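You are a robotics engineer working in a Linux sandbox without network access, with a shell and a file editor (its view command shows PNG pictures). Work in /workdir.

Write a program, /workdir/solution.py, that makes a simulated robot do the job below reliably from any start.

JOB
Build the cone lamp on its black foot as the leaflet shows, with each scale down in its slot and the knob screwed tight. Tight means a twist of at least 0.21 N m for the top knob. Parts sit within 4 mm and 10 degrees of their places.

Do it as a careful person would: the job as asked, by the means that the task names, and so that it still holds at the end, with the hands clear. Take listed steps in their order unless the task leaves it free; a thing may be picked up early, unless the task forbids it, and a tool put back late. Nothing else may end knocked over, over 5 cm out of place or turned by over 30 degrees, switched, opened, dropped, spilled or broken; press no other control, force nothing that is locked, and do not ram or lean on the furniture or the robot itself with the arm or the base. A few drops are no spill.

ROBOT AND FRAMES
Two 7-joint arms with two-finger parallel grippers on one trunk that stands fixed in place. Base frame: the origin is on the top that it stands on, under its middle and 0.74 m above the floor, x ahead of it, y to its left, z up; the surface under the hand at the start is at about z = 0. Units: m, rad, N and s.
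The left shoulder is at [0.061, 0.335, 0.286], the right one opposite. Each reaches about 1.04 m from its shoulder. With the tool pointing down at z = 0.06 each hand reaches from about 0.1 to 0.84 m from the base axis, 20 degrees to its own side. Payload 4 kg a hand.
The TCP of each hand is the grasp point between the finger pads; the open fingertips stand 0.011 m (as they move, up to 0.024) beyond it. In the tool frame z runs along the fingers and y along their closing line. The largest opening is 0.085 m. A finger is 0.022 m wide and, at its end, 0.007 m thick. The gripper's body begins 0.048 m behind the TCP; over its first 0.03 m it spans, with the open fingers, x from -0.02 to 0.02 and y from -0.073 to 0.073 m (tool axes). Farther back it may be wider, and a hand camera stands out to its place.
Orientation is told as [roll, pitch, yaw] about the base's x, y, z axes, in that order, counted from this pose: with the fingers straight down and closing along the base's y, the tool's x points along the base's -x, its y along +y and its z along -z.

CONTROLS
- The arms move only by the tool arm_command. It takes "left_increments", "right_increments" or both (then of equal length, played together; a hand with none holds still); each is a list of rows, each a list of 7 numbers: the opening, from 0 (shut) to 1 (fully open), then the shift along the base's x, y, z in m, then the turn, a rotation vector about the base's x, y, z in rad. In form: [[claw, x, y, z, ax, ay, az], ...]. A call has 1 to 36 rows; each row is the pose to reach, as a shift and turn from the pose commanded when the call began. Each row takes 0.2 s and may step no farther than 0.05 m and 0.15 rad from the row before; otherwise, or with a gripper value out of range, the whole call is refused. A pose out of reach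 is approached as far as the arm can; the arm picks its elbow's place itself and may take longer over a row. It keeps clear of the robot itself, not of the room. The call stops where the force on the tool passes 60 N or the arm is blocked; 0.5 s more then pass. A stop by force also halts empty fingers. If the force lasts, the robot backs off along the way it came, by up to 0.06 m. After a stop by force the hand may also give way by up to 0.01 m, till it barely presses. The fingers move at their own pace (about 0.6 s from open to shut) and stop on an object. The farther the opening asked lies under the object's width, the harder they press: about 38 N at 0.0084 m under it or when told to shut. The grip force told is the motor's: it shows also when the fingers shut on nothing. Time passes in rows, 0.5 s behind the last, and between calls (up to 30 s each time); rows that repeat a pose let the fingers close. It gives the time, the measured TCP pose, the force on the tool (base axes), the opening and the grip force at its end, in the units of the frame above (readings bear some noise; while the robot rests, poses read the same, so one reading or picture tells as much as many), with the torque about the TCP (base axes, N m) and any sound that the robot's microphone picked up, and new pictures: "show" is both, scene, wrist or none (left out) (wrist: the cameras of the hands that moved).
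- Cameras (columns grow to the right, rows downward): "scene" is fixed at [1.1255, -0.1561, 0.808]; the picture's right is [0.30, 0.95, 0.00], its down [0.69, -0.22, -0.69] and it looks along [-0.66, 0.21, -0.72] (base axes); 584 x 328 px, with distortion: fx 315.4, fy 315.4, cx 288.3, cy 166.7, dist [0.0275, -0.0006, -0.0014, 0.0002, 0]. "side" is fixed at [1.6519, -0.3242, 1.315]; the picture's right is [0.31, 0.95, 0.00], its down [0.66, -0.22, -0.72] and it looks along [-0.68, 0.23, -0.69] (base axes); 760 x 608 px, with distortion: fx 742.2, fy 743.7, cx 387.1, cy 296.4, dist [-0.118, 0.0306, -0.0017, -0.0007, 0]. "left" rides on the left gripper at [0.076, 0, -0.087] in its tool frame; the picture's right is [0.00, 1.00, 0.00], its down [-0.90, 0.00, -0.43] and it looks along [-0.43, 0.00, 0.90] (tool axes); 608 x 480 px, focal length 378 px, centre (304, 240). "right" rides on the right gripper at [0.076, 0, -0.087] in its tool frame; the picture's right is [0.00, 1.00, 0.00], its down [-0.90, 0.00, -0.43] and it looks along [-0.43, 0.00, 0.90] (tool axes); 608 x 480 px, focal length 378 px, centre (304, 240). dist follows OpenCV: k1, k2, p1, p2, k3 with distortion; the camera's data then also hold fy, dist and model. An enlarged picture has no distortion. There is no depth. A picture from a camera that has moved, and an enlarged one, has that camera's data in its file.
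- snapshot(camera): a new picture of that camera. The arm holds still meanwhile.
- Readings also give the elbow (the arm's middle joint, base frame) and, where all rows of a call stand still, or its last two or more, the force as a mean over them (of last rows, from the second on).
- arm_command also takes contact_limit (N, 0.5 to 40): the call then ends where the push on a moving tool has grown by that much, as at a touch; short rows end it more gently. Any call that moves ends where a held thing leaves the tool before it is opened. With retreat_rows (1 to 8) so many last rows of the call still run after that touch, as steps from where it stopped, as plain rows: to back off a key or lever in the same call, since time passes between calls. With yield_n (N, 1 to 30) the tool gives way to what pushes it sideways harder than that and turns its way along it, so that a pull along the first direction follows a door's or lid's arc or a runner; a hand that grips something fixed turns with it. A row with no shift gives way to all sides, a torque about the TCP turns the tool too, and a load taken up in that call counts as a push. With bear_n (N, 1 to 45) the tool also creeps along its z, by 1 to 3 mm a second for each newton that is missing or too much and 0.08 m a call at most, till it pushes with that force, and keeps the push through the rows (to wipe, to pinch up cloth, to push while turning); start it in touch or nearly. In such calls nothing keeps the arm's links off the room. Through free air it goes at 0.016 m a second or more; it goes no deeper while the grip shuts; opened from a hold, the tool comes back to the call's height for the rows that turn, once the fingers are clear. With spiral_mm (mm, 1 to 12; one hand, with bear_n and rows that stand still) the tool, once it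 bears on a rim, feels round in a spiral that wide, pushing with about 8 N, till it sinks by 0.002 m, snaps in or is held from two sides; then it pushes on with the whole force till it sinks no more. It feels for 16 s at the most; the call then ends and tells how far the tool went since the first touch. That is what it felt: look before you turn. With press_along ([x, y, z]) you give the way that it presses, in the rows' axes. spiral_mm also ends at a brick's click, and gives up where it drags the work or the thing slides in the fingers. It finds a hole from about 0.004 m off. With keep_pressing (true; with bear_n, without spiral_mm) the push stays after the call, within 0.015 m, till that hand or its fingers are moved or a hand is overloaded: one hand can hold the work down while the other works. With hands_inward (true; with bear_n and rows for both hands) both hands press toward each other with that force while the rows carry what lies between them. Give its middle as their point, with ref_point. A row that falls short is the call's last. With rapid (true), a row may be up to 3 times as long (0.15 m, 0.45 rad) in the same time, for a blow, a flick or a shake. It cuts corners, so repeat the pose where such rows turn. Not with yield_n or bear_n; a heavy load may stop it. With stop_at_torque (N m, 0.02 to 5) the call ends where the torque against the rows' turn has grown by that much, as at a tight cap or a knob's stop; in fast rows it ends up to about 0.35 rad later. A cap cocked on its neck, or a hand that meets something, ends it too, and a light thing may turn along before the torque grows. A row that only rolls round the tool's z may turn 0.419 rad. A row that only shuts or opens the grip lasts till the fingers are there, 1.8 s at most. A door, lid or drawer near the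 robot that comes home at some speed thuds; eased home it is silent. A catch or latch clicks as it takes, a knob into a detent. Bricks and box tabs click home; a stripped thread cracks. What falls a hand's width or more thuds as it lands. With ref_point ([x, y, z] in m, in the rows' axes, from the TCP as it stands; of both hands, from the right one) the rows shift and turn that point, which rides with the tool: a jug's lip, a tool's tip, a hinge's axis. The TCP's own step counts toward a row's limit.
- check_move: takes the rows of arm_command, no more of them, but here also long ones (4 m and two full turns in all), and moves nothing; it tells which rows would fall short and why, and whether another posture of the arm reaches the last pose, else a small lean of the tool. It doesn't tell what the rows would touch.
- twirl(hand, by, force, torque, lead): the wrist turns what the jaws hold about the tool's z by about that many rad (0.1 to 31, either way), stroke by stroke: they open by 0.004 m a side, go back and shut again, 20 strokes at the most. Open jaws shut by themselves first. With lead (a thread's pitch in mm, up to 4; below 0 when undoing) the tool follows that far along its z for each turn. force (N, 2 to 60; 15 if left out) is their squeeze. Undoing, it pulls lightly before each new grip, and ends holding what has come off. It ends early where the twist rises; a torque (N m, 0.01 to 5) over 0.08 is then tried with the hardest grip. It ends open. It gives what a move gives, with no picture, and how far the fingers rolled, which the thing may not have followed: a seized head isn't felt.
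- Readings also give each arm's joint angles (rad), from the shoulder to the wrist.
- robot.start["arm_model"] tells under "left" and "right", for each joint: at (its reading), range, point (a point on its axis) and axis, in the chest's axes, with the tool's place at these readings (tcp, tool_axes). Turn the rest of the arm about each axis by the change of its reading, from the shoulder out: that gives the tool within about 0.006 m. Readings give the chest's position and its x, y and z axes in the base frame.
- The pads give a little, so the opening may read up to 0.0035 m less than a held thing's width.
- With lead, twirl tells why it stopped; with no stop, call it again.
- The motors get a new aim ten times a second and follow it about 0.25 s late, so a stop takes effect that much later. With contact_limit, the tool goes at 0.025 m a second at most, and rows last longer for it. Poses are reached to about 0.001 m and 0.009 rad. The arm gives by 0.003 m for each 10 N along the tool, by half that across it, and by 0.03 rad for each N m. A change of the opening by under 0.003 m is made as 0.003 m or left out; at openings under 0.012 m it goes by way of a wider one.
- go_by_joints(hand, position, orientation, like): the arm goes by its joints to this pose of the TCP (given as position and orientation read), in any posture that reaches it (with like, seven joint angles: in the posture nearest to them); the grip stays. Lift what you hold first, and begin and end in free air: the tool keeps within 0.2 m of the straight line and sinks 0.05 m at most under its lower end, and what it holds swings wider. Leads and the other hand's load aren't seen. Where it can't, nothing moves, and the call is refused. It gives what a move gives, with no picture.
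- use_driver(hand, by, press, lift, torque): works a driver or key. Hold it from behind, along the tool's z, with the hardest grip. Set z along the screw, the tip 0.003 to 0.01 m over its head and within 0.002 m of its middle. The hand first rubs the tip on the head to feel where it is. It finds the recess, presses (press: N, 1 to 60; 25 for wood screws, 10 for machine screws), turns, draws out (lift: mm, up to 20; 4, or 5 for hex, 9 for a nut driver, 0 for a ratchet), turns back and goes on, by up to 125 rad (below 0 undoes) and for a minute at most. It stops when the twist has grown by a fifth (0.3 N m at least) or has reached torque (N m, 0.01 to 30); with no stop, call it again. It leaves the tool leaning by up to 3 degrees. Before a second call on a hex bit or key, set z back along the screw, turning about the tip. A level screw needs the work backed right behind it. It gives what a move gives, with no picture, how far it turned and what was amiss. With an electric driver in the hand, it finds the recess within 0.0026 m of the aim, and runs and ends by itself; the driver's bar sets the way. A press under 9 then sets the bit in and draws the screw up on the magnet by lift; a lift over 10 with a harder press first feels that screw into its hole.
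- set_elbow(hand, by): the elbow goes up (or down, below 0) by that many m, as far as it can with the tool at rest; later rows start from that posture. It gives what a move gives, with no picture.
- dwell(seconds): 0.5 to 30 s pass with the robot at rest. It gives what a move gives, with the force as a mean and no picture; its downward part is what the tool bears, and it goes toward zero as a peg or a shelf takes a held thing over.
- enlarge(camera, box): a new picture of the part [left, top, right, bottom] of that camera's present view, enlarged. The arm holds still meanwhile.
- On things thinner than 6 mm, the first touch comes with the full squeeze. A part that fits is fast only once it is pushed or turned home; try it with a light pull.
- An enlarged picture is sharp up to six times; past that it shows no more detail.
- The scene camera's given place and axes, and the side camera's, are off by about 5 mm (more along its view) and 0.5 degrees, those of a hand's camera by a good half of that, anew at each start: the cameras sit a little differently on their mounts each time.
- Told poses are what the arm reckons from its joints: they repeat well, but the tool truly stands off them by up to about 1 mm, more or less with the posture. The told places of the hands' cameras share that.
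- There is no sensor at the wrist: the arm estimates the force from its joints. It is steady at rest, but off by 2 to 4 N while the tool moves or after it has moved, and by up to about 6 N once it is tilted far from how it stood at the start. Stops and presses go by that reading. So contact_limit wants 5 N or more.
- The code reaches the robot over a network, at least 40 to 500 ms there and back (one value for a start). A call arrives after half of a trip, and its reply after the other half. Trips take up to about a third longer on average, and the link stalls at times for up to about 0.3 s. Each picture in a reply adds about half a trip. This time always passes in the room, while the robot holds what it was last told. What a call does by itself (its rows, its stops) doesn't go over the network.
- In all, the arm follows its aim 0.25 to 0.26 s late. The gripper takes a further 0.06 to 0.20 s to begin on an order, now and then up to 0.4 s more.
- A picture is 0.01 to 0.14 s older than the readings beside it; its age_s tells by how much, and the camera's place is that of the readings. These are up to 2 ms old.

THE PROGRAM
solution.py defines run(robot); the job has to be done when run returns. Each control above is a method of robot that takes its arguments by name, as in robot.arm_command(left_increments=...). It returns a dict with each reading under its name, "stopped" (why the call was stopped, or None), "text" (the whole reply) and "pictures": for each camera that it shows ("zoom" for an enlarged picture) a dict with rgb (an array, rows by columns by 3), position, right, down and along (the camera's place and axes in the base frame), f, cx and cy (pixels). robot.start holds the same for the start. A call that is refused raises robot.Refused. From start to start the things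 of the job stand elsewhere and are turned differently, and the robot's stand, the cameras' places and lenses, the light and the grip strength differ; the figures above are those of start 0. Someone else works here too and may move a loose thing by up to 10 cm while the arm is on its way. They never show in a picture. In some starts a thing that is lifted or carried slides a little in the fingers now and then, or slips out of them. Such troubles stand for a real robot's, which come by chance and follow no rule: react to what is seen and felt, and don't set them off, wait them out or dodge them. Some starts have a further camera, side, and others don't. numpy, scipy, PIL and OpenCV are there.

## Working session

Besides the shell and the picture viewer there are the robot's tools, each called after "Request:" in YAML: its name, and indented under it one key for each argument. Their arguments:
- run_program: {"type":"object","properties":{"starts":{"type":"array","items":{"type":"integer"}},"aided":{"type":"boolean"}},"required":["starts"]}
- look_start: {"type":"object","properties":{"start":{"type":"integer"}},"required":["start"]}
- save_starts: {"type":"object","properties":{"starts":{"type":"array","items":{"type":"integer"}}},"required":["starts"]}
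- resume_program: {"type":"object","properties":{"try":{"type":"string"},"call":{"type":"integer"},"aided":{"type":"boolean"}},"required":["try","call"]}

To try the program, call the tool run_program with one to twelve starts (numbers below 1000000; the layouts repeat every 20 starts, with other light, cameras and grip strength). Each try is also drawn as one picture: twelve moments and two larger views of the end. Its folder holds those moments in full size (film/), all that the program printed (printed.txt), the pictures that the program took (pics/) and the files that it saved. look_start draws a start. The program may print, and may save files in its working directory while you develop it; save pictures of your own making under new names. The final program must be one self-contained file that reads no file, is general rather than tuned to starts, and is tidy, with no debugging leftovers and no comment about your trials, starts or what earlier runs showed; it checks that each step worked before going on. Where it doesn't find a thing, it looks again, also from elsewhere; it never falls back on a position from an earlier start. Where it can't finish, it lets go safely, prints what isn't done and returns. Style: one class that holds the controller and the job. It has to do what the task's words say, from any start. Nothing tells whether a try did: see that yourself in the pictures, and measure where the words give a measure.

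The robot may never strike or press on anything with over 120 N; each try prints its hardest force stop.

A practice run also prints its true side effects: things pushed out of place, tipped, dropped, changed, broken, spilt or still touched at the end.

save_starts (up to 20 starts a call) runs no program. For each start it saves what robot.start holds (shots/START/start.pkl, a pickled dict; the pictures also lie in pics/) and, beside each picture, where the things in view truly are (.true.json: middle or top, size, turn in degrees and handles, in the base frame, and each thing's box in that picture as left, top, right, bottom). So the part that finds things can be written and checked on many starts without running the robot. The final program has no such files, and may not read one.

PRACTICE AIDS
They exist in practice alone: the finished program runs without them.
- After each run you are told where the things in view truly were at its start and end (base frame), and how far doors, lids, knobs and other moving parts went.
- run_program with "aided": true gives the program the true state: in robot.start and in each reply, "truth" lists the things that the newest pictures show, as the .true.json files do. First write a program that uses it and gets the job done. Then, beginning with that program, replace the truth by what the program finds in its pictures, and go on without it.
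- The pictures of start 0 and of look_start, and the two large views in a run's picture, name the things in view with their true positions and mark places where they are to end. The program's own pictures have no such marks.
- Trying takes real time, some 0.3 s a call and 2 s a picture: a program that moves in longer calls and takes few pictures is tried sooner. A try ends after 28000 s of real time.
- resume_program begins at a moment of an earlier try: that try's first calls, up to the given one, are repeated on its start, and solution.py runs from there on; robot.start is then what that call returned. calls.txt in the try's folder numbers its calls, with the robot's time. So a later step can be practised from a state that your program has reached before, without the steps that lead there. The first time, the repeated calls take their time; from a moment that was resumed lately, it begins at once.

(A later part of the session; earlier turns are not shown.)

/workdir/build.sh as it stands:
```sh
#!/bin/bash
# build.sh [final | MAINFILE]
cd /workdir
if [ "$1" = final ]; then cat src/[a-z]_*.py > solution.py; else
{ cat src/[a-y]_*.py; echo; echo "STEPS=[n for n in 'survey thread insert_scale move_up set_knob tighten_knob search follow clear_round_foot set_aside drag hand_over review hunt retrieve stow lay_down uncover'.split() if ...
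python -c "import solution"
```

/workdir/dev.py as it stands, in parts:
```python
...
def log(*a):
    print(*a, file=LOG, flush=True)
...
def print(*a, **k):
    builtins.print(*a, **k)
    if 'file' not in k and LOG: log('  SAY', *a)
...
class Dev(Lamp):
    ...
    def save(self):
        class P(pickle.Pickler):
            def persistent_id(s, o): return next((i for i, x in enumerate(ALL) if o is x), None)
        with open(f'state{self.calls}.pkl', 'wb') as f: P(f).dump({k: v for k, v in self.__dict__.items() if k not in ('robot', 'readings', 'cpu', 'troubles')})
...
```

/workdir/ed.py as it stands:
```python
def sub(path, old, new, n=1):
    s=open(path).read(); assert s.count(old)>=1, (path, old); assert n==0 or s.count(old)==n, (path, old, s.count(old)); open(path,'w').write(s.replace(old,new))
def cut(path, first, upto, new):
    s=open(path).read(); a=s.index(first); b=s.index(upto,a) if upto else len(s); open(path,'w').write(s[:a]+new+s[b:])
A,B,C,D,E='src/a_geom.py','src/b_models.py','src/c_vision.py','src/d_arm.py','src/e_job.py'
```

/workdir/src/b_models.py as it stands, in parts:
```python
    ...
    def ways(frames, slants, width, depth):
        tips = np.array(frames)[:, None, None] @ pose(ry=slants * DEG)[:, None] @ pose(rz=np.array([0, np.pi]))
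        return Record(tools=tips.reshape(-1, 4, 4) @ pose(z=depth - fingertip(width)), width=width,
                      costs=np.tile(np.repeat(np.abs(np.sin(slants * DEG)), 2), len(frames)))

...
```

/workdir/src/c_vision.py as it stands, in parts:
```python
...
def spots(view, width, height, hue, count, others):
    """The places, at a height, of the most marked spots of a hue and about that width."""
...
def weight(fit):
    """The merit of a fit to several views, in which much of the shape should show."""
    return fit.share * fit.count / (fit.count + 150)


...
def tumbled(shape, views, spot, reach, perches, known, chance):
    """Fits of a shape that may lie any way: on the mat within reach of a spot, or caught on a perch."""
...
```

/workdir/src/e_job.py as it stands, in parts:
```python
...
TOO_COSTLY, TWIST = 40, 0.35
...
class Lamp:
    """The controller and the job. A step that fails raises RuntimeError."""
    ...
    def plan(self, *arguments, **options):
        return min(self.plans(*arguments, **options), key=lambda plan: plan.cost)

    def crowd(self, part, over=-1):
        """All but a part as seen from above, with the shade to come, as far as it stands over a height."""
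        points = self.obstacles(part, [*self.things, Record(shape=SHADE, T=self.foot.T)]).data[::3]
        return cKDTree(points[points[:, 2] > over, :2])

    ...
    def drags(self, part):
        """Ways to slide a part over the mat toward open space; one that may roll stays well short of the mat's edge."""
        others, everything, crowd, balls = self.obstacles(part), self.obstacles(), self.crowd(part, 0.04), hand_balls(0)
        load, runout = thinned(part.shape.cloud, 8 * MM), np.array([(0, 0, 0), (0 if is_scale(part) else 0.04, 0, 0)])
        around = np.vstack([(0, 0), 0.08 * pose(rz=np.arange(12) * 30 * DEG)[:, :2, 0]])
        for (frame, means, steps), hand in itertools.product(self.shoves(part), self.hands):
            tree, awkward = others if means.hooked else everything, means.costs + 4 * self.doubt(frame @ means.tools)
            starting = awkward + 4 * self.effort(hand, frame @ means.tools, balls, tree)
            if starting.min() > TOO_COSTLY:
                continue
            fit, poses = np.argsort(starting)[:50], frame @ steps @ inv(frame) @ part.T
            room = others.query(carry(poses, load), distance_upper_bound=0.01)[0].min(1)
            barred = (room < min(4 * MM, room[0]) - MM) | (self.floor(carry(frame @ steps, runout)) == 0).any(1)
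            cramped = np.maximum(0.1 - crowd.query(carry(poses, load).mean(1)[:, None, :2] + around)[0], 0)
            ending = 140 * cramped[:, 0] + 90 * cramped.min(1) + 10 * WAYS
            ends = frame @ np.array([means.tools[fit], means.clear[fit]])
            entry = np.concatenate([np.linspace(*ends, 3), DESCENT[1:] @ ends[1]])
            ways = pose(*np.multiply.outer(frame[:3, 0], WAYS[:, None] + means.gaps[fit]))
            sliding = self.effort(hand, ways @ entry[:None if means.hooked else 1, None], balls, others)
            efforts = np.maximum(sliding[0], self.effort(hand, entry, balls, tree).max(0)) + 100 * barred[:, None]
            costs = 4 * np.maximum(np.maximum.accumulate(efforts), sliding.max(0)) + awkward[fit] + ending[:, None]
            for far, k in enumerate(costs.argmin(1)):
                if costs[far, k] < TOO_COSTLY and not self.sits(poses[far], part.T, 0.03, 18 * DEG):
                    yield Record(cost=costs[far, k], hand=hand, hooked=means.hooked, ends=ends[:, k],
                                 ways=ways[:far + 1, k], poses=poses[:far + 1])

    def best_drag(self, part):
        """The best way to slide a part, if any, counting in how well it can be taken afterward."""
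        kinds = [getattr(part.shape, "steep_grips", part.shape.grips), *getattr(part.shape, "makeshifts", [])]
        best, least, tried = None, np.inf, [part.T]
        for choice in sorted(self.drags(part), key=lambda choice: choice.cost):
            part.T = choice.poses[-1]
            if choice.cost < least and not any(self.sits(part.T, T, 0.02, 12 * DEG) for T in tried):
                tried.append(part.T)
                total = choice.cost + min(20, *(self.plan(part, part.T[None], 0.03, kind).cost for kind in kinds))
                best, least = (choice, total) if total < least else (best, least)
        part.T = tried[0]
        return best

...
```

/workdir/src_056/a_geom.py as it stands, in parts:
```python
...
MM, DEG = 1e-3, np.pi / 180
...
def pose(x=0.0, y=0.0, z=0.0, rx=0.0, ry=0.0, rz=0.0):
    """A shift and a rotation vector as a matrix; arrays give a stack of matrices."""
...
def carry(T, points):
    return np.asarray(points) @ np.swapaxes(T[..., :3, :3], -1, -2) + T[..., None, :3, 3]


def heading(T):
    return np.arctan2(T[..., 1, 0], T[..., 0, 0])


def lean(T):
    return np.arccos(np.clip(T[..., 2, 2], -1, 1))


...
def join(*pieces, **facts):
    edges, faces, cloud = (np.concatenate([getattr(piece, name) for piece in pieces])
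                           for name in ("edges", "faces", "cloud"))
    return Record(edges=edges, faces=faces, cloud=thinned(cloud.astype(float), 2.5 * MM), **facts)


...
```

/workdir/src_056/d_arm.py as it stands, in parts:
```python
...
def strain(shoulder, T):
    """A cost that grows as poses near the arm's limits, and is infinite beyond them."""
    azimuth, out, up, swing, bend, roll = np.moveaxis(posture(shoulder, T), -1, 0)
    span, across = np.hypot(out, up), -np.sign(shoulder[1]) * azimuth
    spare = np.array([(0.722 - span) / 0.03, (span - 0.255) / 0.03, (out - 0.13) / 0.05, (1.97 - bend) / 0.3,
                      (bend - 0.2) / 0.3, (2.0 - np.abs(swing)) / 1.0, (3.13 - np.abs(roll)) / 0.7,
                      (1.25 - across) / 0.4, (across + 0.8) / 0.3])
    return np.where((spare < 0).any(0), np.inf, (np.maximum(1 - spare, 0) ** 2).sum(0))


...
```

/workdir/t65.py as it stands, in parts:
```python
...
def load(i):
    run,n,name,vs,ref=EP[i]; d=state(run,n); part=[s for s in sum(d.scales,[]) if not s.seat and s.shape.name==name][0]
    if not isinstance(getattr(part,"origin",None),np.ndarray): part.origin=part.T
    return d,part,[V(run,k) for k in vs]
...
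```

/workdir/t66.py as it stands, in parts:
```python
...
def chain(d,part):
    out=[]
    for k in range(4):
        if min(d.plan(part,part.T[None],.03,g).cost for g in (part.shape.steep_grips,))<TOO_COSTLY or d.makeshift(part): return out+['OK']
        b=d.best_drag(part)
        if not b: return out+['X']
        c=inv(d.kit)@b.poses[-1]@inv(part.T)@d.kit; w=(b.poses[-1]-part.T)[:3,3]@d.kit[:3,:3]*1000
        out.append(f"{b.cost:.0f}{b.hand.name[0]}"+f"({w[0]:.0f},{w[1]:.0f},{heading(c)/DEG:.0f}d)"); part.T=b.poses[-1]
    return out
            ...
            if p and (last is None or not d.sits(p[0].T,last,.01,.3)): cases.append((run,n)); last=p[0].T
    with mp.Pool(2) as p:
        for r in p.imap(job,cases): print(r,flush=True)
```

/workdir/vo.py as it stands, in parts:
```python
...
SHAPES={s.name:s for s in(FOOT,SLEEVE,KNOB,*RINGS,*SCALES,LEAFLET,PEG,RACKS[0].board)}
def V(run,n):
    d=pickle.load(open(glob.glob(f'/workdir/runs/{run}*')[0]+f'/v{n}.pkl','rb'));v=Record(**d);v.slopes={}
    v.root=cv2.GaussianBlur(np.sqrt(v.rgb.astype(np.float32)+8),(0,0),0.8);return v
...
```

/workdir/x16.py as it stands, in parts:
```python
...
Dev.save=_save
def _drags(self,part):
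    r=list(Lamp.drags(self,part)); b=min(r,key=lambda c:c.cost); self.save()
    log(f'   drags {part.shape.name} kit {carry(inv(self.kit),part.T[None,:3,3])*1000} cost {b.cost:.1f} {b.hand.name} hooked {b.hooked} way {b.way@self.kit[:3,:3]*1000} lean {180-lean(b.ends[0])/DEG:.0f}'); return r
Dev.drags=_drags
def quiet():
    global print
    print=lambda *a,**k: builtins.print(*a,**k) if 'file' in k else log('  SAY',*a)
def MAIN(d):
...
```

Request:
run_program:
  starts: [240]

```text
start 240: the program ran to its end; ended at 23 s after 15 calls; force stops 0; side effects: none; picture: runs/058_start240/film.png
truly, at the start (base frame, m): light sleeve middle [0.453, 0.088, 0.052], turned -139.0 degrees; large lamp ring middle [0.622, -0.077, 0.029], turned 141.0 degrees; large veneer scale middle [0.743, -0.135, 0.069], turned 135.0 degrees; large veneer scale middle [0.673, -0.206, 0.069], turned 135.0 degrees; large veneer scale middle [0.602, -0.277, 0.069], turned 135.0 degrees; large veneer scale middle [0.791, -0.183, 0.069], turned -45.0 degrees; large veneer scale middle [0.72, -0.253, 0.069], turned -45.0 degrees; large veneer scale middle [0.65, -0.324, 0.069], turned -45.0 degrees; medium lamp ring middle [0.482, -0.194, 0.027], turned -125.0 degrees; medium veneer scale middle [0.28, 0.328, 0.078], turned 135.0 degrees; medium veneer scale middle [0.209, 0.258, 0.078], turned 135.0 degrees; medium veneer scale middle [0.138, 0.187, 0.078], turned 135.0 degrees; medium veneer scale middle [0.335, 0.273, 0.078], turned -45.0 degrees; medium veneer scale middle [0.265, 0.202, 0.078], turned -45.0 degrees; medium veneer scale middle [0.194, 0.131, 0.078], turned -45.0 degrees; small lamp ring middle [0.545, 0.146, 0.014], turned -18.0 degrees
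truly, at the end (base frame, m): light sleeve middle [0.453, 0.088, 0.052], turned -139.0 degrees; large lamp ring middle [0.622, -0.077, 0.029], turned 141.0 degrees; large veneer scale middle [0.743, -0.135, 0.069], turned 135.0 degrees; large veneer scale middle [0.673, -0.206, 0.069], turned 135.0 degrees; large veneer scale middle [0.602, -0.277, 0.069], turned 135.0 degrees; large veneer scale middle [0.791, -0.183, 0.069], turned -45.0 degrees; large veneer scale middle [0.72, -0.253, 0.069], turned -45.0 degrees; large veneer scale middle [0.65, -0.324, 0.069], turned -45.0 degrees; medium lamp ring middle [0.482, -0.194, 0.027], turned -125.0 degrees; medium veneer scale middle [0.28, 0.328, 0.078], turned 135.0 degrees; medium veneer scale middle [0.209, 0.258, 0.078], turned 135.0 degrees; medium veneer scale middle [0.138, 0.187, 0.078], turned 135.0 degrees; medium veneer scale middle [0.335, 0.273, 0.078], turned -45.0 degrees; medium veneer scale middle [0.265, 0.202, 0.078], turned -45.0 degrees; medium veneer scale middle [0.194, 0.131, 0.078], turned -45.0 degrees; small lamp ring middle [0.545, 0.146, 0.014], turned -18.0 degrees
-0.258 -0.1 0 1.24 every row is in reach
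-0.258 -0.14 0 1.28 every row is in reach
-0.222 -0.1 -10 1.27 every row is in reach
-0.222 -0.14 -10 1.31 every row is in reach
-0.222 -0.16 -14 1.38 every row is in reach
-0.258 -0.16 -14 1.44 every row is in reach
```

```bash
cd /workdir && python - <<'E'
from ed import *
sub(D,'''    spare = np.array([(0.722''','''    far_across = np.interp(out, (0.3, 0.4, 0.5, 0.6), (1.25, 1.38, 1.38, 1.25))  # between the trunk and the other arm
    spare = np.array([(0.722''')
sub(D,"(1.25 - across) / 0.4,","(far_across - across) / (far_across - 0.85),")
E
sed -i 's/range(4):/range(3):/' t66.py; timeout 578 python t66.py 2>&1 | tail -30
```

```text
241/645 [-223.  -33.] leaf -101 lean 142: 20r(-3,4,-69d) OK 35s
243/546 [-215. -102.] leaf -175 lean 143: OK 1s
243/712 [-217. -103.] leaf -111 lean 142: 29l(-2,2,-33d) 21r(1,-1,18d) 23r(1,-1,18d) 76s
243/834 [-217. -101.] leaf -140 lean 142: 19r(0,-38,-0d) 20r(-1,1,-21d) 18r(1,-2,36d) 70s
243/902 [-218.  -98.] leaf 151 lean 143: 19r(-1,-2,33d) OK 34s
243/980 [-215. -109.] leaf -137 lean 142: 18r(-0,-38,-0d) 24r(-1,2,-24d) 18r(1,-2,24d) 68s
243/1226 [-220.  -60.] leaf 117 lean 90: 19r(-8,-74,54d) 19l(3,1,-21d) 17r(-5,-2,36d) 84s
243/1306 [-216. -101.] leaf 130 lean 90: 20r(-9,-64,63d) 15r(-50,-0,-0d) 14r(-2,-3,27d) 61s
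243/1385 [-213. -140.] leaf 149 lean 91: 19r(-8,-5,66d) 20r(1,2,-18d) 23r(4,2,-30d) 67s
243/1455 [-205. -165.] leaf 179 lean 90: 16r(-37,-0,-0d) 17r(-37,0,-0d) 13r(-3,-3,27d) 49s
243/1525 [-226. -186.] leaf -139 lean 145: X 12s
244/443 [-210.   41.] leaf 142 lean 90: 22r(-0,100,-0d) OK 27s
245/441 [-214.    9.] leaf 127 lean 142: 27r(-0,150,0d) OK 39s
245/684 [-247.  -41.] leaf 72 lean 142: 14l(-0,213,-0d) OK 31s
245/850 [-227.  -76.] leaf 102 lean 142: 18r(0,200,-0d) OK 29s
246/468 [-204. -122.] leaf 164 lean 179: 23r(0,-37,-0d) 21l(-38,0,-0d) 16r(-0,1,30d) 59s
125/534 [-217.   -4.] leaf -150 lean 142: 22r(-0,128,-36d) OK 26s
125/604 [-223.   42.] leaf -104 lean 142: 17r(-2,94,-108d) OK 24s
130/519 [ 95. -76.] leaf 126 lean 140: 4r(75,130,0d) OK 20s
```

```bash
cd /workdir && python - <<'E'
from ed import *
sub(E,"total = choice.cost + min(20, *(self.plan(part, part.T[None], 0.03, kind).cost for kind in kinds))\n                best, least = (choice, total) if total < least else (best, least)",
"taking = min(TOO_COSTLY, *(self.plan(part, part.T[None], 0.03, kind).cost for kind in kinds))\n                if choice.cost + taking < least:\n                    best, least = choice, choice.cost + taking")
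sub(E,'''            cramped = np.maximum(0.1 - crowd.query(carry(poses, load).mean(1)[:, None, :2] + around)[0], 0)
''','''            spots = carry(poses, load).mean(1)[:, None] + around
            behind_mat = 0.2 + carry(inv(self.kit), spots)[..., 1]
            cramped = 0.1 - np.clip(np.minimum(crowd.query(spots[..., :2])[0], behind_mat), 0, 0.1)
''')
sub(E,"np.vstack([(0, 0), 0.08 * pose(rz=np.arange(12) * 30 * DEG)[:, :2, 0]])","np.vstack([(0, 0, 0), 0.08 * pose(rz=np.arange(12) * 30 * DEG)[:, :3, 0]])")
sub('t66.py',"    with mp.Pool(2) as p:","    cases=[c for c in cases if str(c[1]) in sys.argv[1:] or len(sys.argv)<2]\n    with mp.Pool(2) as p:")
E
timeout 578 python t66.py 712 834 980 1226 1306 1385 1455 468 2>&1 | tail -30
```

```text
243/712 [-217. -103.] leaf -111 lean 142: 30l(-2,3,-54d) OK 21s
243/834 [-217. -101.] leaf -140 lean 142: 22r(-1,3,-39d) OK 25s
243/980 [-215. -109.] leaf -137 lean 142: 30r(-1,3,-48d) OK 25s
243/1226 [-220.  -60.] leaf 117 lean 90: 19r(-8,1,54d) 27r(-3,-2,27d) OK 46s
243/1306 [-216. -101.] leaf 130 lean 90: 20r(-9,-52,63d) 22r(-38,-0,-0d) 21r(-37,-0,-0d) 60s
243/1385 [-213. -140.] leaf 149 lean 91: 19r(-8,-5,66d) 21r(1,2,-18d) 23r(4,2,-30d) 59s
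243/1455 [-205. -165.] leaf 179 lean 90: 19r(-37,-0,-0d) 20r(-62,0,-0d) 30r(-3,-3,27d) 45s
246/468 [-204. -122.] leaf 164 lean 179: 32r(-0,1,36d) OK 28s
```

```bash
cd /workdir && cat > t69.py <<'E'
from vo import *
import re, multiprocessing as mp
def episodes():
    out=[]
    for f in sorted(glob.glob('runs/04[7-9]*/log.txt')+glob.glob('runs/05*/log.txt')):
        run=f.split('/')[1]; L=open(f).read(); last=None
        for m in re.finditer(r'search (knob|sleeve|\w+ ring) #(\d+).*\n((?: {3,}.*\n)+)',L):
            body=m[3]; vs=[int(v) for v in re.findall(r'detect [a-z ]+ v(\d+)',body)]
            pr=re.findall(r'proof [a-z ]+ \[(.*?)\] yaw (\S+) lean (\S+) .* (\S+)\n',body)
            best=max(pr,key=lambda p:float(p[3]),default=None)
            if len(vs)<2 or not best or float(best[3])<.45: continue
            p=np.array(best[0].split(),float)
            if last is not None and norm(p-last)<8: continue
            last=p
            whole=[n for n in range(vs[0],vs[1]+1) if pickle.load(open(f'runs/{run}/v{n}.pkl','rb'))['f']<400]
            out.append((run,m[1],whole,p,float(best[2])))
    return out
def job(e):
    run,name,vs,p,ln=e; views=[V(run,k) for k in vs]; th=[Record(shape=SHAPES[n],T=T) for n,T in views[0].things]; part=[t for t in th if t.shape.name==name][0]
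    res=[]
    for w in (0,1):
        global likeness
        likeness=(lambda *a: 0) if w==0 else L0
        fits=sorted(tumbled(part.shape,views,part.T[:2,3],.06,[part.T],[t for t in th if t is not part],np.random.default_rng(1)),key=weight,reverse=True)
        ok=[k for k,f in enumerate(fits) if min(norm(carry(f.T,np.array([[0,0,z]]))[0]*1000-p) for z in ((0,.085) if name=='sleeve' else (0,.01) if name=='small ring' else (0,)))<8]
        res.append((f"{weight(fits[ok[0]])*100:.0f}" if ok else "--")+f"/{max([weight(f) for k,f in enumerate(fits) if k not in ok],default=0)*100:.0f}")
    return name[:2]+':'+'>'.join(res)
L0=likeness
if __name__=='__main__':
    E=episodes(); print(len(E),flush=True)
    with mp.Pool(2) as p:
        for r in p.imap(job,E[:26]): print(r,end=' ',flush=True)
E
timeout 578 python t69.py 2>&1 | tail -4
```

```text
27
sm:62/34>62/34 sm:70/51>70/51 sl:65/0>65/0 la:69/21>69/21 kn:--/20>--/20 kn:--/20>--/20 kn:55/15>55/15 sl:55/0>55/0 kn:37/0>37/0 kn:41/0>41/0 kn:44/37>44/37 kn:44/37>44/37 kn:--/45>--/45 kn:48/36>48/36 sl:64/0>64/0 kn:45/27>45/27 kn:51/28>51/28 kn:41/0>41/0 kn:42/0>42/0 kn:62/40>62/40 sl:--/9>--/9 sl:60/0>60/0 sl:64/0>64/0 kn:43/0>43/0 sl:69/0>69/0 sm:44/39>44/39 
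```

```bash
cd /workdir && SEED=2 timeout 578 python t65.py $(seq 0 2 46) 1 3 13 15 17 23 29 31 33 35 37 39 2>&1 | tail -3
```

```text
0m:42/32 2m:56/36 4l:47/28 6m:51/41 8m:49/40 10m:54/39 12m:50/39 14m:47/36 16m:43/34 18m:48/33 20m:51/41 22m:32/36 24m:--/48 26m:50/44 28m:51/35 30l:64/47 32l:54/0 34l:57/37 36s:56/38 38l:62/0 40l:68/47 42m:--/48 44l:42/34 46l:67/47 1m:60/50 3m:34/20 13m:51/39 15m:42/27 17m:41/34 23m:51/39 29m:53/36 31s:57/44 33m:44/40 35l:56/39 37l:44/27 39l:53/21
first 33 of 36 cpu 18.8
```

```bash
cd /workdir && sed -i 's/    for w in (0,1):/    for w in (0,):/; s/        global likeness/        import vo/; s/        likeness=(lambda/        vo.likeness=(lambda/' t69.py; timeout 578 python t69.py 2>&1 | tail -4
python - <<'E'
import re
for f in ('x14.py','x16.py'):
    s=open(f).read(); a=s.index('def _drags'); b=s.index('def quiet')
    s=s[:a]+'''def _drags(self,part):
    self.save(); b=Lamp.best_drag(self,part)
    if not b: log('   drags none'); return b
    K=inv(self.kit)@b.poses[-1]
    log(f'   drags {b.cost:.0f}{b.hand.name[0]}{"H"*b.hooked} way {(b.ways[-1][:3,3]@self.kit[:3,:3]*1000)[:2].round()} tilt {180-lean(b.ends[0])/DEG:.0f} to {(K[:2,3]*1000).round()} yaw {heading(b.poses[-1])/DEG:.0f}'); return b
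Dev.best_drag=_drags
'''+s[b:]; open(f,'w').write(s)
E
./build.sh x16.py
```

```text
27
sm:62/34 sm:70/29 sl:66/0 la:69/63 kn:--/19 kn:--/27 kn:54/0 sl:55/0 kn:37/24 kn:41/0 kn:44/0 kn:44/37 kn:--/46 kn:48/31 sl:64/0 kn:46/18 kn:51/28 kn:40/38 kn:42/0 kn:62/33 sl:--/9 sl:60/15 sl:64/0 kn:43/33 sl:69/0 sm:60/38 
```

```bash
cd /workdir && ls && cat build.sh && wc -l src/*.py
```

```text
build.sh
cal1.pkl
cal1.py
core.py
dev.py
devlib.py
dv.py
dv2.py
e1.py
e10.py
e11.py
e12.py
e2.py
e40.py
e41.py
e42.py
e43.py
e44.py
e45.py
e46.py
e50.py
e51.py
e52.py
e53.py
e54.py
e55.py
e56.py
e60.py
e61.py
e62.py
e63.py
e64.py
e65.py
e7.py
e8.py
e9.py
ed.py
ends.py
episodes.pkl
final_038.py
final_053.py
final_056.py
fitleaf.py
grid.py
holds.pkl
inj.py
k1.py
k2.py
k3.py
kin.py
lastv.py
leafL.pkl
leafM.pkl
leafS.pkl
lg.py
m1.py
m2.py
m3.py
m4.py
mk.sh
mont.py
mounts.pkl
o1.txt
o2.txt
o_medium.txt
o_ring.txt
o_sleeve.txt
off.py
p1.py
p2.py
p3.py
p4.py
pics
pics.py
pv.py
rect.py
rests.py
runs
shots
sm.sh
sm2.sh
solution.py
src
src_024
src_029
src_032
src_036
src_038
src_047
src_050
src_052
src_056
st.py
start0
summ.py
t1.py
t10.py
t11.py
t12.py
t13.py
t14.py
t15.py
t16.py
t17.py
t18.py
t19.py
t2.py
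t20.py
t21.py
t22.py
t23.py
t24.py
t25.py
t26.py
t27.py
t28.py
t29.py
t3.py
t30.py
t31.py
t32.py
t4.py
t40.py
t41.py
t42.py
t43.py
t44.py
t45.py
t46.py
t47.py
t48.py
t49.py
t5.py
t50.py
t51.py
t52.py
t6.py
t60.py
t61.py
t62.py
t63.py
t64.py
t65.py
t66.py
t67.py
t68.py
t69.py
t7.py
t8.py
t9.py
tumb2_20_22.pkl
tumb2_21_29.pkl
tumb_20_22.pkl
tumb_21_29.pkl
v
vo.py
x1.py
x10.py
x11.py
x12.py
x13.py
x14.py
x15.py
x16.py
x17.py
x2.py
x3.py
x4.py
x5.py
x6.py
x7.py
x8.py
x9.py
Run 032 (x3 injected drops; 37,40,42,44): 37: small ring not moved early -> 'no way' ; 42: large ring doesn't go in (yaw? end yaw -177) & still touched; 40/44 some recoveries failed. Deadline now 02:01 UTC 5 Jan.
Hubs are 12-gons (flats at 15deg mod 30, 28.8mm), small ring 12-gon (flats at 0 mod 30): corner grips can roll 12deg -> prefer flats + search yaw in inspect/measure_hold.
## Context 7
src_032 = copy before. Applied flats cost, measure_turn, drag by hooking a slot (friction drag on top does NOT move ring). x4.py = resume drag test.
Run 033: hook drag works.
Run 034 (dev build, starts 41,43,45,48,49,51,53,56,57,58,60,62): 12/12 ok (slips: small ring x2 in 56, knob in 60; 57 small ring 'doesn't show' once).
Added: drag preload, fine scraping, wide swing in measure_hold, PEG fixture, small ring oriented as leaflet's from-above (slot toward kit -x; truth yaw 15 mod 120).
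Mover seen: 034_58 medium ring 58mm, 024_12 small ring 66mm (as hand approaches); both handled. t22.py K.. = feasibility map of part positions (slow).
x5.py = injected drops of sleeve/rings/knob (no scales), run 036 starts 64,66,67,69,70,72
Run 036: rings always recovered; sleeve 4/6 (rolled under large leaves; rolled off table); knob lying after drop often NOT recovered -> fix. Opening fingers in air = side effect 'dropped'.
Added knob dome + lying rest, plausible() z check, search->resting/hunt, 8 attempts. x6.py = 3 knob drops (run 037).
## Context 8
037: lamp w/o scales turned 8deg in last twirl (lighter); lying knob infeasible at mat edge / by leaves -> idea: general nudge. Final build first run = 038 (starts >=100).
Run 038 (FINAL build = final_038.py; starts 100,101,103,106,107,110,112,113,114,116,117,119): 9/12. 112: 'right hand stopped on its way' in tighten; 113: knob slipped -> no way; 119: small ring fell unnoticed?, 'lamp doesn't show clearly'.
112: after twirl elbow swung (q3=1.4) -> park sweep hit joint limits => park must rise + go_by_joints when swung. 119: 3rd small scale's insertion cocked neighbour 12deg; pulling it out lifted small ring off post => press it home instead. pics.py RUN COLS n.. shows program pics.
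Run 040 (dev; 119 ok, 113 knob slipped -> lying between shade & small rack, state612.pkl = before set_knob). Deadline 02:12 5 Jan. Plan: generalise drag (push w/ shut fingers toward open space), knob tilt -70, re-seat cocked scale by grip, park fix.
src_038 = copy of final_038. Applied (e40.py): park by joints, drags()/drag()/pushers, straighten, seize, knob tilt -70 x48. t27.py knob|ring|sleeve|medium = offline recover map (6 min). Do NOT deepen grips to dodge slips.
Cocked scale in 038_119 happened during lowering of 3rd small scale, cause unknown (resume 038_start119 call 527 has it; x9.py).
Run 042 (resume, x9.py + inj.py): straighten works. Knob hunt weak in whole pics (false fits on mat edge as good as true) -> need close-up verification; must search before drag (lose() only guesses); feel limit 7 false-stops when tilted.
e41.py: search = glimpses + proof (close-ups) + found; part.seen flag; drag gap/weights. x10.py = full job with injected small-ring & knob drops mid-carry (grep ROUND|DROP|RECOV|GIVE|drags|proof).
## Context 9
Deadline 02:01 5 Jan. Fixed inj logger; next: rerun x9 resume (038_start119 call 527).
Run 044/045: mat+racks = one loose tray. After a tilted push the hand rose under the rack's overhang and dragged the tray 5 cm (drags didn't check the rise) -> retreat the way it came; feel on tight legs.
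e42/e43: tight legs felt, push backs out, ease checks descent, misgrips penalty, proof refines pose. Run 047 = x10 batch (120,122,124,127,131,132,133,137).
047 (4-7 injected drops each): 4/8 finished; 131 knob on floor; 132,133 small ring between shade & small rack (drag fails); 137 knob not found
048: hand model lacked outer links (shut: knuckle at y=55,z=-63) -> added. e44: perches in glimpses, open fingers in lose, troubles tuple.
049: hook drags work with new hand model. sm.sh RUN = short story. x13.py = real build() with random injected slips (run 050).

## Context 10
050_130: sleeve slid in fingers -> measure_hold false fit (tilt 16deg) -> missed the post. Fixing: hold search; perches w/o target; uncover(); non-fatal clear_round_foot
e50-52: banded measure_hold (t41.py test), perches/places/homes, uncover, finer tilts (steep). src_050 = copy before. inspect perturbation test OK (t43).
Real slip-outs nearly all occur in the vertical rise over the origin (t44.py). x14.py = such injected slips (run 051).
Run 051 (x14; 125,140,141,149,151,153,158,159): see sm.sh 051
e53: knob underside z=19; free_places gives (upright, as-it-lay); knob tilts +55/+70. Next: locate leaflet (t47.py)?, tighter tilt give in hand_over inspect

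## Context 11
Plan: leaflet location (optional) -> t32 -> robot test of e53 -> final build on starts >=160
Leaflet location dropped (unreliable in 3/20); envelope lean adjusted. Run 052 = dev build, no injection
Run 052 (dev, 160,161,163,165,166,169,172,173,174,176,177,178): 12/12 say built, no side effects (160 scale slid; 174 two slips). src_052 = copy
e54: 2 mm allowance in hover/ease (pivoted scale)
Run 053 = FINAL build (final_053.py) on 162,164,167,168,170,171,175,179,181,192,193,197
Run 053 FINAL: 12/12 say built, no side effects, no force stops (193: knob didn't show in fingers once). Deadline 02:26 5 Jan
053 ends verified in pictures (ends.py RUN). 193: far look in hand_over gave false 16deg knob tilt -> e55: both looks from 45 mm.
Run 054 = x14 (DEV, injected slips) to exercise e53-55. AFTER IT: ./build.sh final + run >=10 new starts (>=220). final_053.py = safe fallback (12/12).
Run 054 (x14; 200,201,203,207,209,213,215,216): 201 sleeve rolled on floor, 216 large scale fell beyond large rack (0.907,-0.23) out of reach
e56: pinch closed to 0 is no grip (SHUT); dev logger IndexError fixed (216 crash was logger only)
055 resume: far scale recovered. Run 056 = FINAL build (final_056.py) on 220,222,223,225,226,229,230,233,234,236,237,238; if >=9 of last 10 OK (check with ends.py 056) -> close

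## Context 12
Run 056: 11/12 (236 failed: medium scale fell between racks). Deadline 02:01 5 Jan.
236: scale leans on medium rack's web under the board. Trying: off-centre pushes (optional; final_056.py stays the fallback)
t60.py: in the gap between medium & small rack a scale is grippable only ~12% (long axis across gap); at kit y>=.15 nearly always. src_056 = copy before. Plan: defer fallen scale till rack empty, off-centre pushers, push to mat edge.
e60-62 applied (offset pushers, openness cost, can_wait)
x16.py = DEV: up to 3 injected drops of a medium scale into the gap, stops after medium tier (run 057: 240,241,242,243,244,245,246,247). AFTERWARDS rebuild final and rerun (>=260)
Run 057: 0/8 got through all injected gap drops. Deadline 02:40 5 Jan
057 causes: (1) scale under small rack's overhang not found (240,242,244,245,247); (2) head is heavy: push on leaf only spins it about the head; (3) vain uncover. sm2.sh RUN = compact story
t64/t65.py = offline benchmark of tumbled() on 48 recorded searches (true weight/best false weight)
e63: colour term likeness() in tumbled (has os.environ knobs K,B,W -> REMOVE)
e64: env knobs removed; slides()/drags()/best_drag() w/ swivel; glimpses also round origin. t66.py = offline drag chains
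e65: straight pushes in lanes with swivels() mini-sim replace arcs
strain: azimuth limit 1.38 for out .4-.5 (check_move OK to 1.44)
#!/bin/bash
# build.sh [final | MAINFILE]
cd /workdir
if [ "$1" = final ]; then cat src/[a-z]_*.py > solution.py; else
{ cat src/[a-y]_*.py; echo; echo "STEPS=[n for n in 'survey thread insert_scale move_up set_knob tighten_knob search follow clear_round_foot set_aside drag hand_over review hunt retrieve stow lay_down uncover'.split() if hasattr(Lamp,n)]"; echo "def MAIN(d): d.build()"; cat dev.py; [ -n "$1" ] && cat $1; } > solution.py; fi
python -c "import solution"
   176 src/a_geom.py
   218 src/b_models.py
   294 src/c_vision.py
    74 src/d_arm.py
  1055 src/e_job.py
     5 src/z_run.py
  1822 total
```

```bash
cd /workdir && cat x16.py && cat sm2.sh && cat x14.py
```

```text
def inject(d, rng):
    """d.doom=part: it is let fall after a random number of rows of its next carry"""
    plain_move=d.move; d.doom=None; d.rows=0
    def move(hand,poses,**k):
        if hand.load is not None and hand.load is d.doom and not k and hand.aim[2,3]>.05:
            if len(poses)>=d.rows:
                d.doom=None; plain_move(hand,poses[:max(d.rows,1)])
                part=hand.load; log('DROP',part.shape.name,where(part.T),'kit',carry(inv(d.kit),part.T[None,:3,3])*1000); hand.load=None
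                hand.opening=hand.grips.width+0.012; plain_move(hand,np.array([hand.aim]*4)); hand.load=part; d.lose(hand)
            d.rows-=len(poses)
        return plain_move(hand,poses,**k)
    d.__dict__['move']=move
def _save(self):
    class P(pickle.Pickler):
        def persistent_id(s, o): return next((i for i, x in enumerate(ALL) if o is x), None)
    with open(f'state{self.calls}.pkl', 'wb') as f: P(f).dump({k: v for k, v in self.__dict__.items() if k not in ('robot', 'readings', 'cpu', 'troubles', 'move', 'grasp')})
Dev.save=_save
def _drags(self,part):
    self.save(); b=Lamp.best_drag(self,part)
    if not b: log('   drags none'); return b
    K=inv(self.kit)@b.poses[-1]
    log(f'   drags {b.cost:.0f}{b.hand.name[0]}{"H"*b.hooked} way {(b.ways[-1][:3,3]@self.kit[:3,:3]*1000)[:2].round()} tilt {180-lean(b.ends[0])/DEG:.0f} to {(K[:2,3]*1000).round()} yaw {heading(b.poses[-1])/DEG:.0f}'); return b
Dev.best_drag=_drags
def quiet():
    global print
    print=lambda *a,**k: builtins.print(*a,**k) if 'file' in k else log('  SAY',*a)
def MAIN(d):
    quiet(); rng=np.random.default_rng(int(d.robot.start['pictures']['left']['rgb'].astype(int).sum())); inject(d,rng)
    st=Record(skip=int(rng.integers(0,3)),victim=None,left=3)
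    def take(self,part,*a):
        inner=part.shape is SCALES[1] and part.seat is self.racks[1] and carry(inv(self.kit),part.T[None,:3,3])[0,0]>-.32
        seated=bool(part.seat); plan=Lamp.take(self,part,*a)
        if inner and st.victim is None:
            st.skip-=1
            if st.skip<0: st.victim=part; st.T=part.origin
        if part is st.victim and seated and st.left and sys._getframe(1).f_code.co_name=='insert_scale':
            y=carry(inv(self.kit),st.T[None,:3,3])[0,1]
            T=pose(*(self.kit[:3,1]*(rng.choice([-.1,0,.1])-y)*(st.left<3 and not self.seated_on(self.racks[1]))))@st.T
            goal=T@pose(rng.uniform(.008,.02),0,rng.uniform(.09,.15))@inv(plan.hand.hold)
            if np.isfinite(strain(plan.hand.shoulder,goal)):
                st.left-=1; self.travel(plan.hand,goal); self.doom=part; self.rows=0; self.glide(plan.hand,plan.hand.aim)
        return plan
    Dev.take=take
    def thread(self,part):
        if part is self.rings[2]: log('MEDIUM DONE'); builtins.print('medium done',3-st.left); raise KeyboardInterrupt
        return plain(self,part)
    plain=Dev.thread; Dev.thread=thread
    try: d.build()
    except KeyboardInterrupt: d.withdraw()
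#!/bin/bash
for f in /workdir/runs/$1*/log.txt; do echo "== $(basename $(dirname $f))"; grep -E '^(DROP|GIVE|   drags|   proof|  SAY|hand_over|uncover|lay_down|MEDIUM|Trace)|passed its limit' $f | grep -v slipped | sed -E 's/\[[-0-9. ]+\] yaw/yaw/; s/(medium|large|small) scale //; s/([0-9]{2,})\.[0-9]?/\1/g; s/ +/ /g; s/SAY Trying again/AGAIN/; s/moved [0-9.]+ //; s/hooked False //; s/drags kit \[\[[^]]*\]\]/drags/; s/\[\[ ?/[/; s/ ?\]\]/]/; s/kit //' | uniq | cut -c1-70 | head -${2:-16} | tr '\n' ';'; echo; done
def inject(d, rng):
    """d.doom=part: it is let fall after a random number of rows of its next carry"""
    plain_move=d.move; d.doom=None; d.rows=0
    def move(hand,poses,**k):
        if hand.load is not None and hand.load is d.doom and not k and hand.aim[2,3]>.05:
            if len(poses)>=d.rows:
                d.doom=None; plain_move(hand,poses[:max(d.rows,1)])
                part=hand.load; log('DROP',part.shape.name,where(part.T),'kit',carry(inv(d.kit),part.T[None,:3,3])*1000); hand.load=None
                hand.opening=hand.grips.width+0.012; plain_move(hand,np.array([hand.aim]*4)); hand.load=part; d.lose(hand)
            d.rows-=len(poses)
        return plain_move(hand,poses,**k)
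    d.__dict__['move']=move
def _save(self):
    class P(pickle.Pickler):
        def persistent_id(s, o): return next((i for i, x in enumerate(ALL) if o is x), None)
    with open(f'state{self.calls}.pkl', 'wb') as f: P(f).dump({k: v for k, v in self.__dict__.items() if k not in ('robot', 'readings', 'cpu', 'troubles', 'move', 'grasp')})
Dev.save=_save
def _drags(self,part):
    self.save(); b=Lamp.best_drag(self,part)
    if not b: log('   drags none'); return b
    K=inv(self.kit)@b.poses[-1]
    log(f'   drags {b.cost:.0f}{b.hand.name[0]}{"H"*b.hooked} way {(b.ways[-1][:3,3]@self.kit[:3,:3]*1000)[:2].round()} tilt {180-lean(b.ends[0])/DEG:.0f} to {(K[:2,3]*1000).round()} yaw {heading(b.poses[-1])/DEG:.0f}'); return b
Dev.best_drag=_drags
def quiet():
    global print
    print=lambda *a,**k: builtins.print(*a,**k) if 'file' in k else log('  SAY',*a)
def MAIN(d):
    quiet(); rng=np.random.default_rng(int(d.robot.start['pictures']['left']['rgb'].astype(int).sum())); inject(d,rng)
    plain=d.grasp
    def grasp(hand,part,*a):
        r=plain(hand,part,*a); d.doom=None; d.late=False
        if r and rng.random()<(0.08 if is_scale(part) else 0.2 if part.shape.fold==6 else 0.45):
            if rng.random()<.25: d.late=True
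            else: d.doom=part; d.rows=int(rng.integers(2,11))
        return r
    d.__dict__['grasp']=grasp
    def hover(self,hand,*a):
        r=Lamp.hover(self,hand,*a)
        if self.late: self.late=False; self.doom=hand.load; self.rows=0; self.glide(hand,hand.aim)
        return r
    Dev.hover=hover
    d.build()
```

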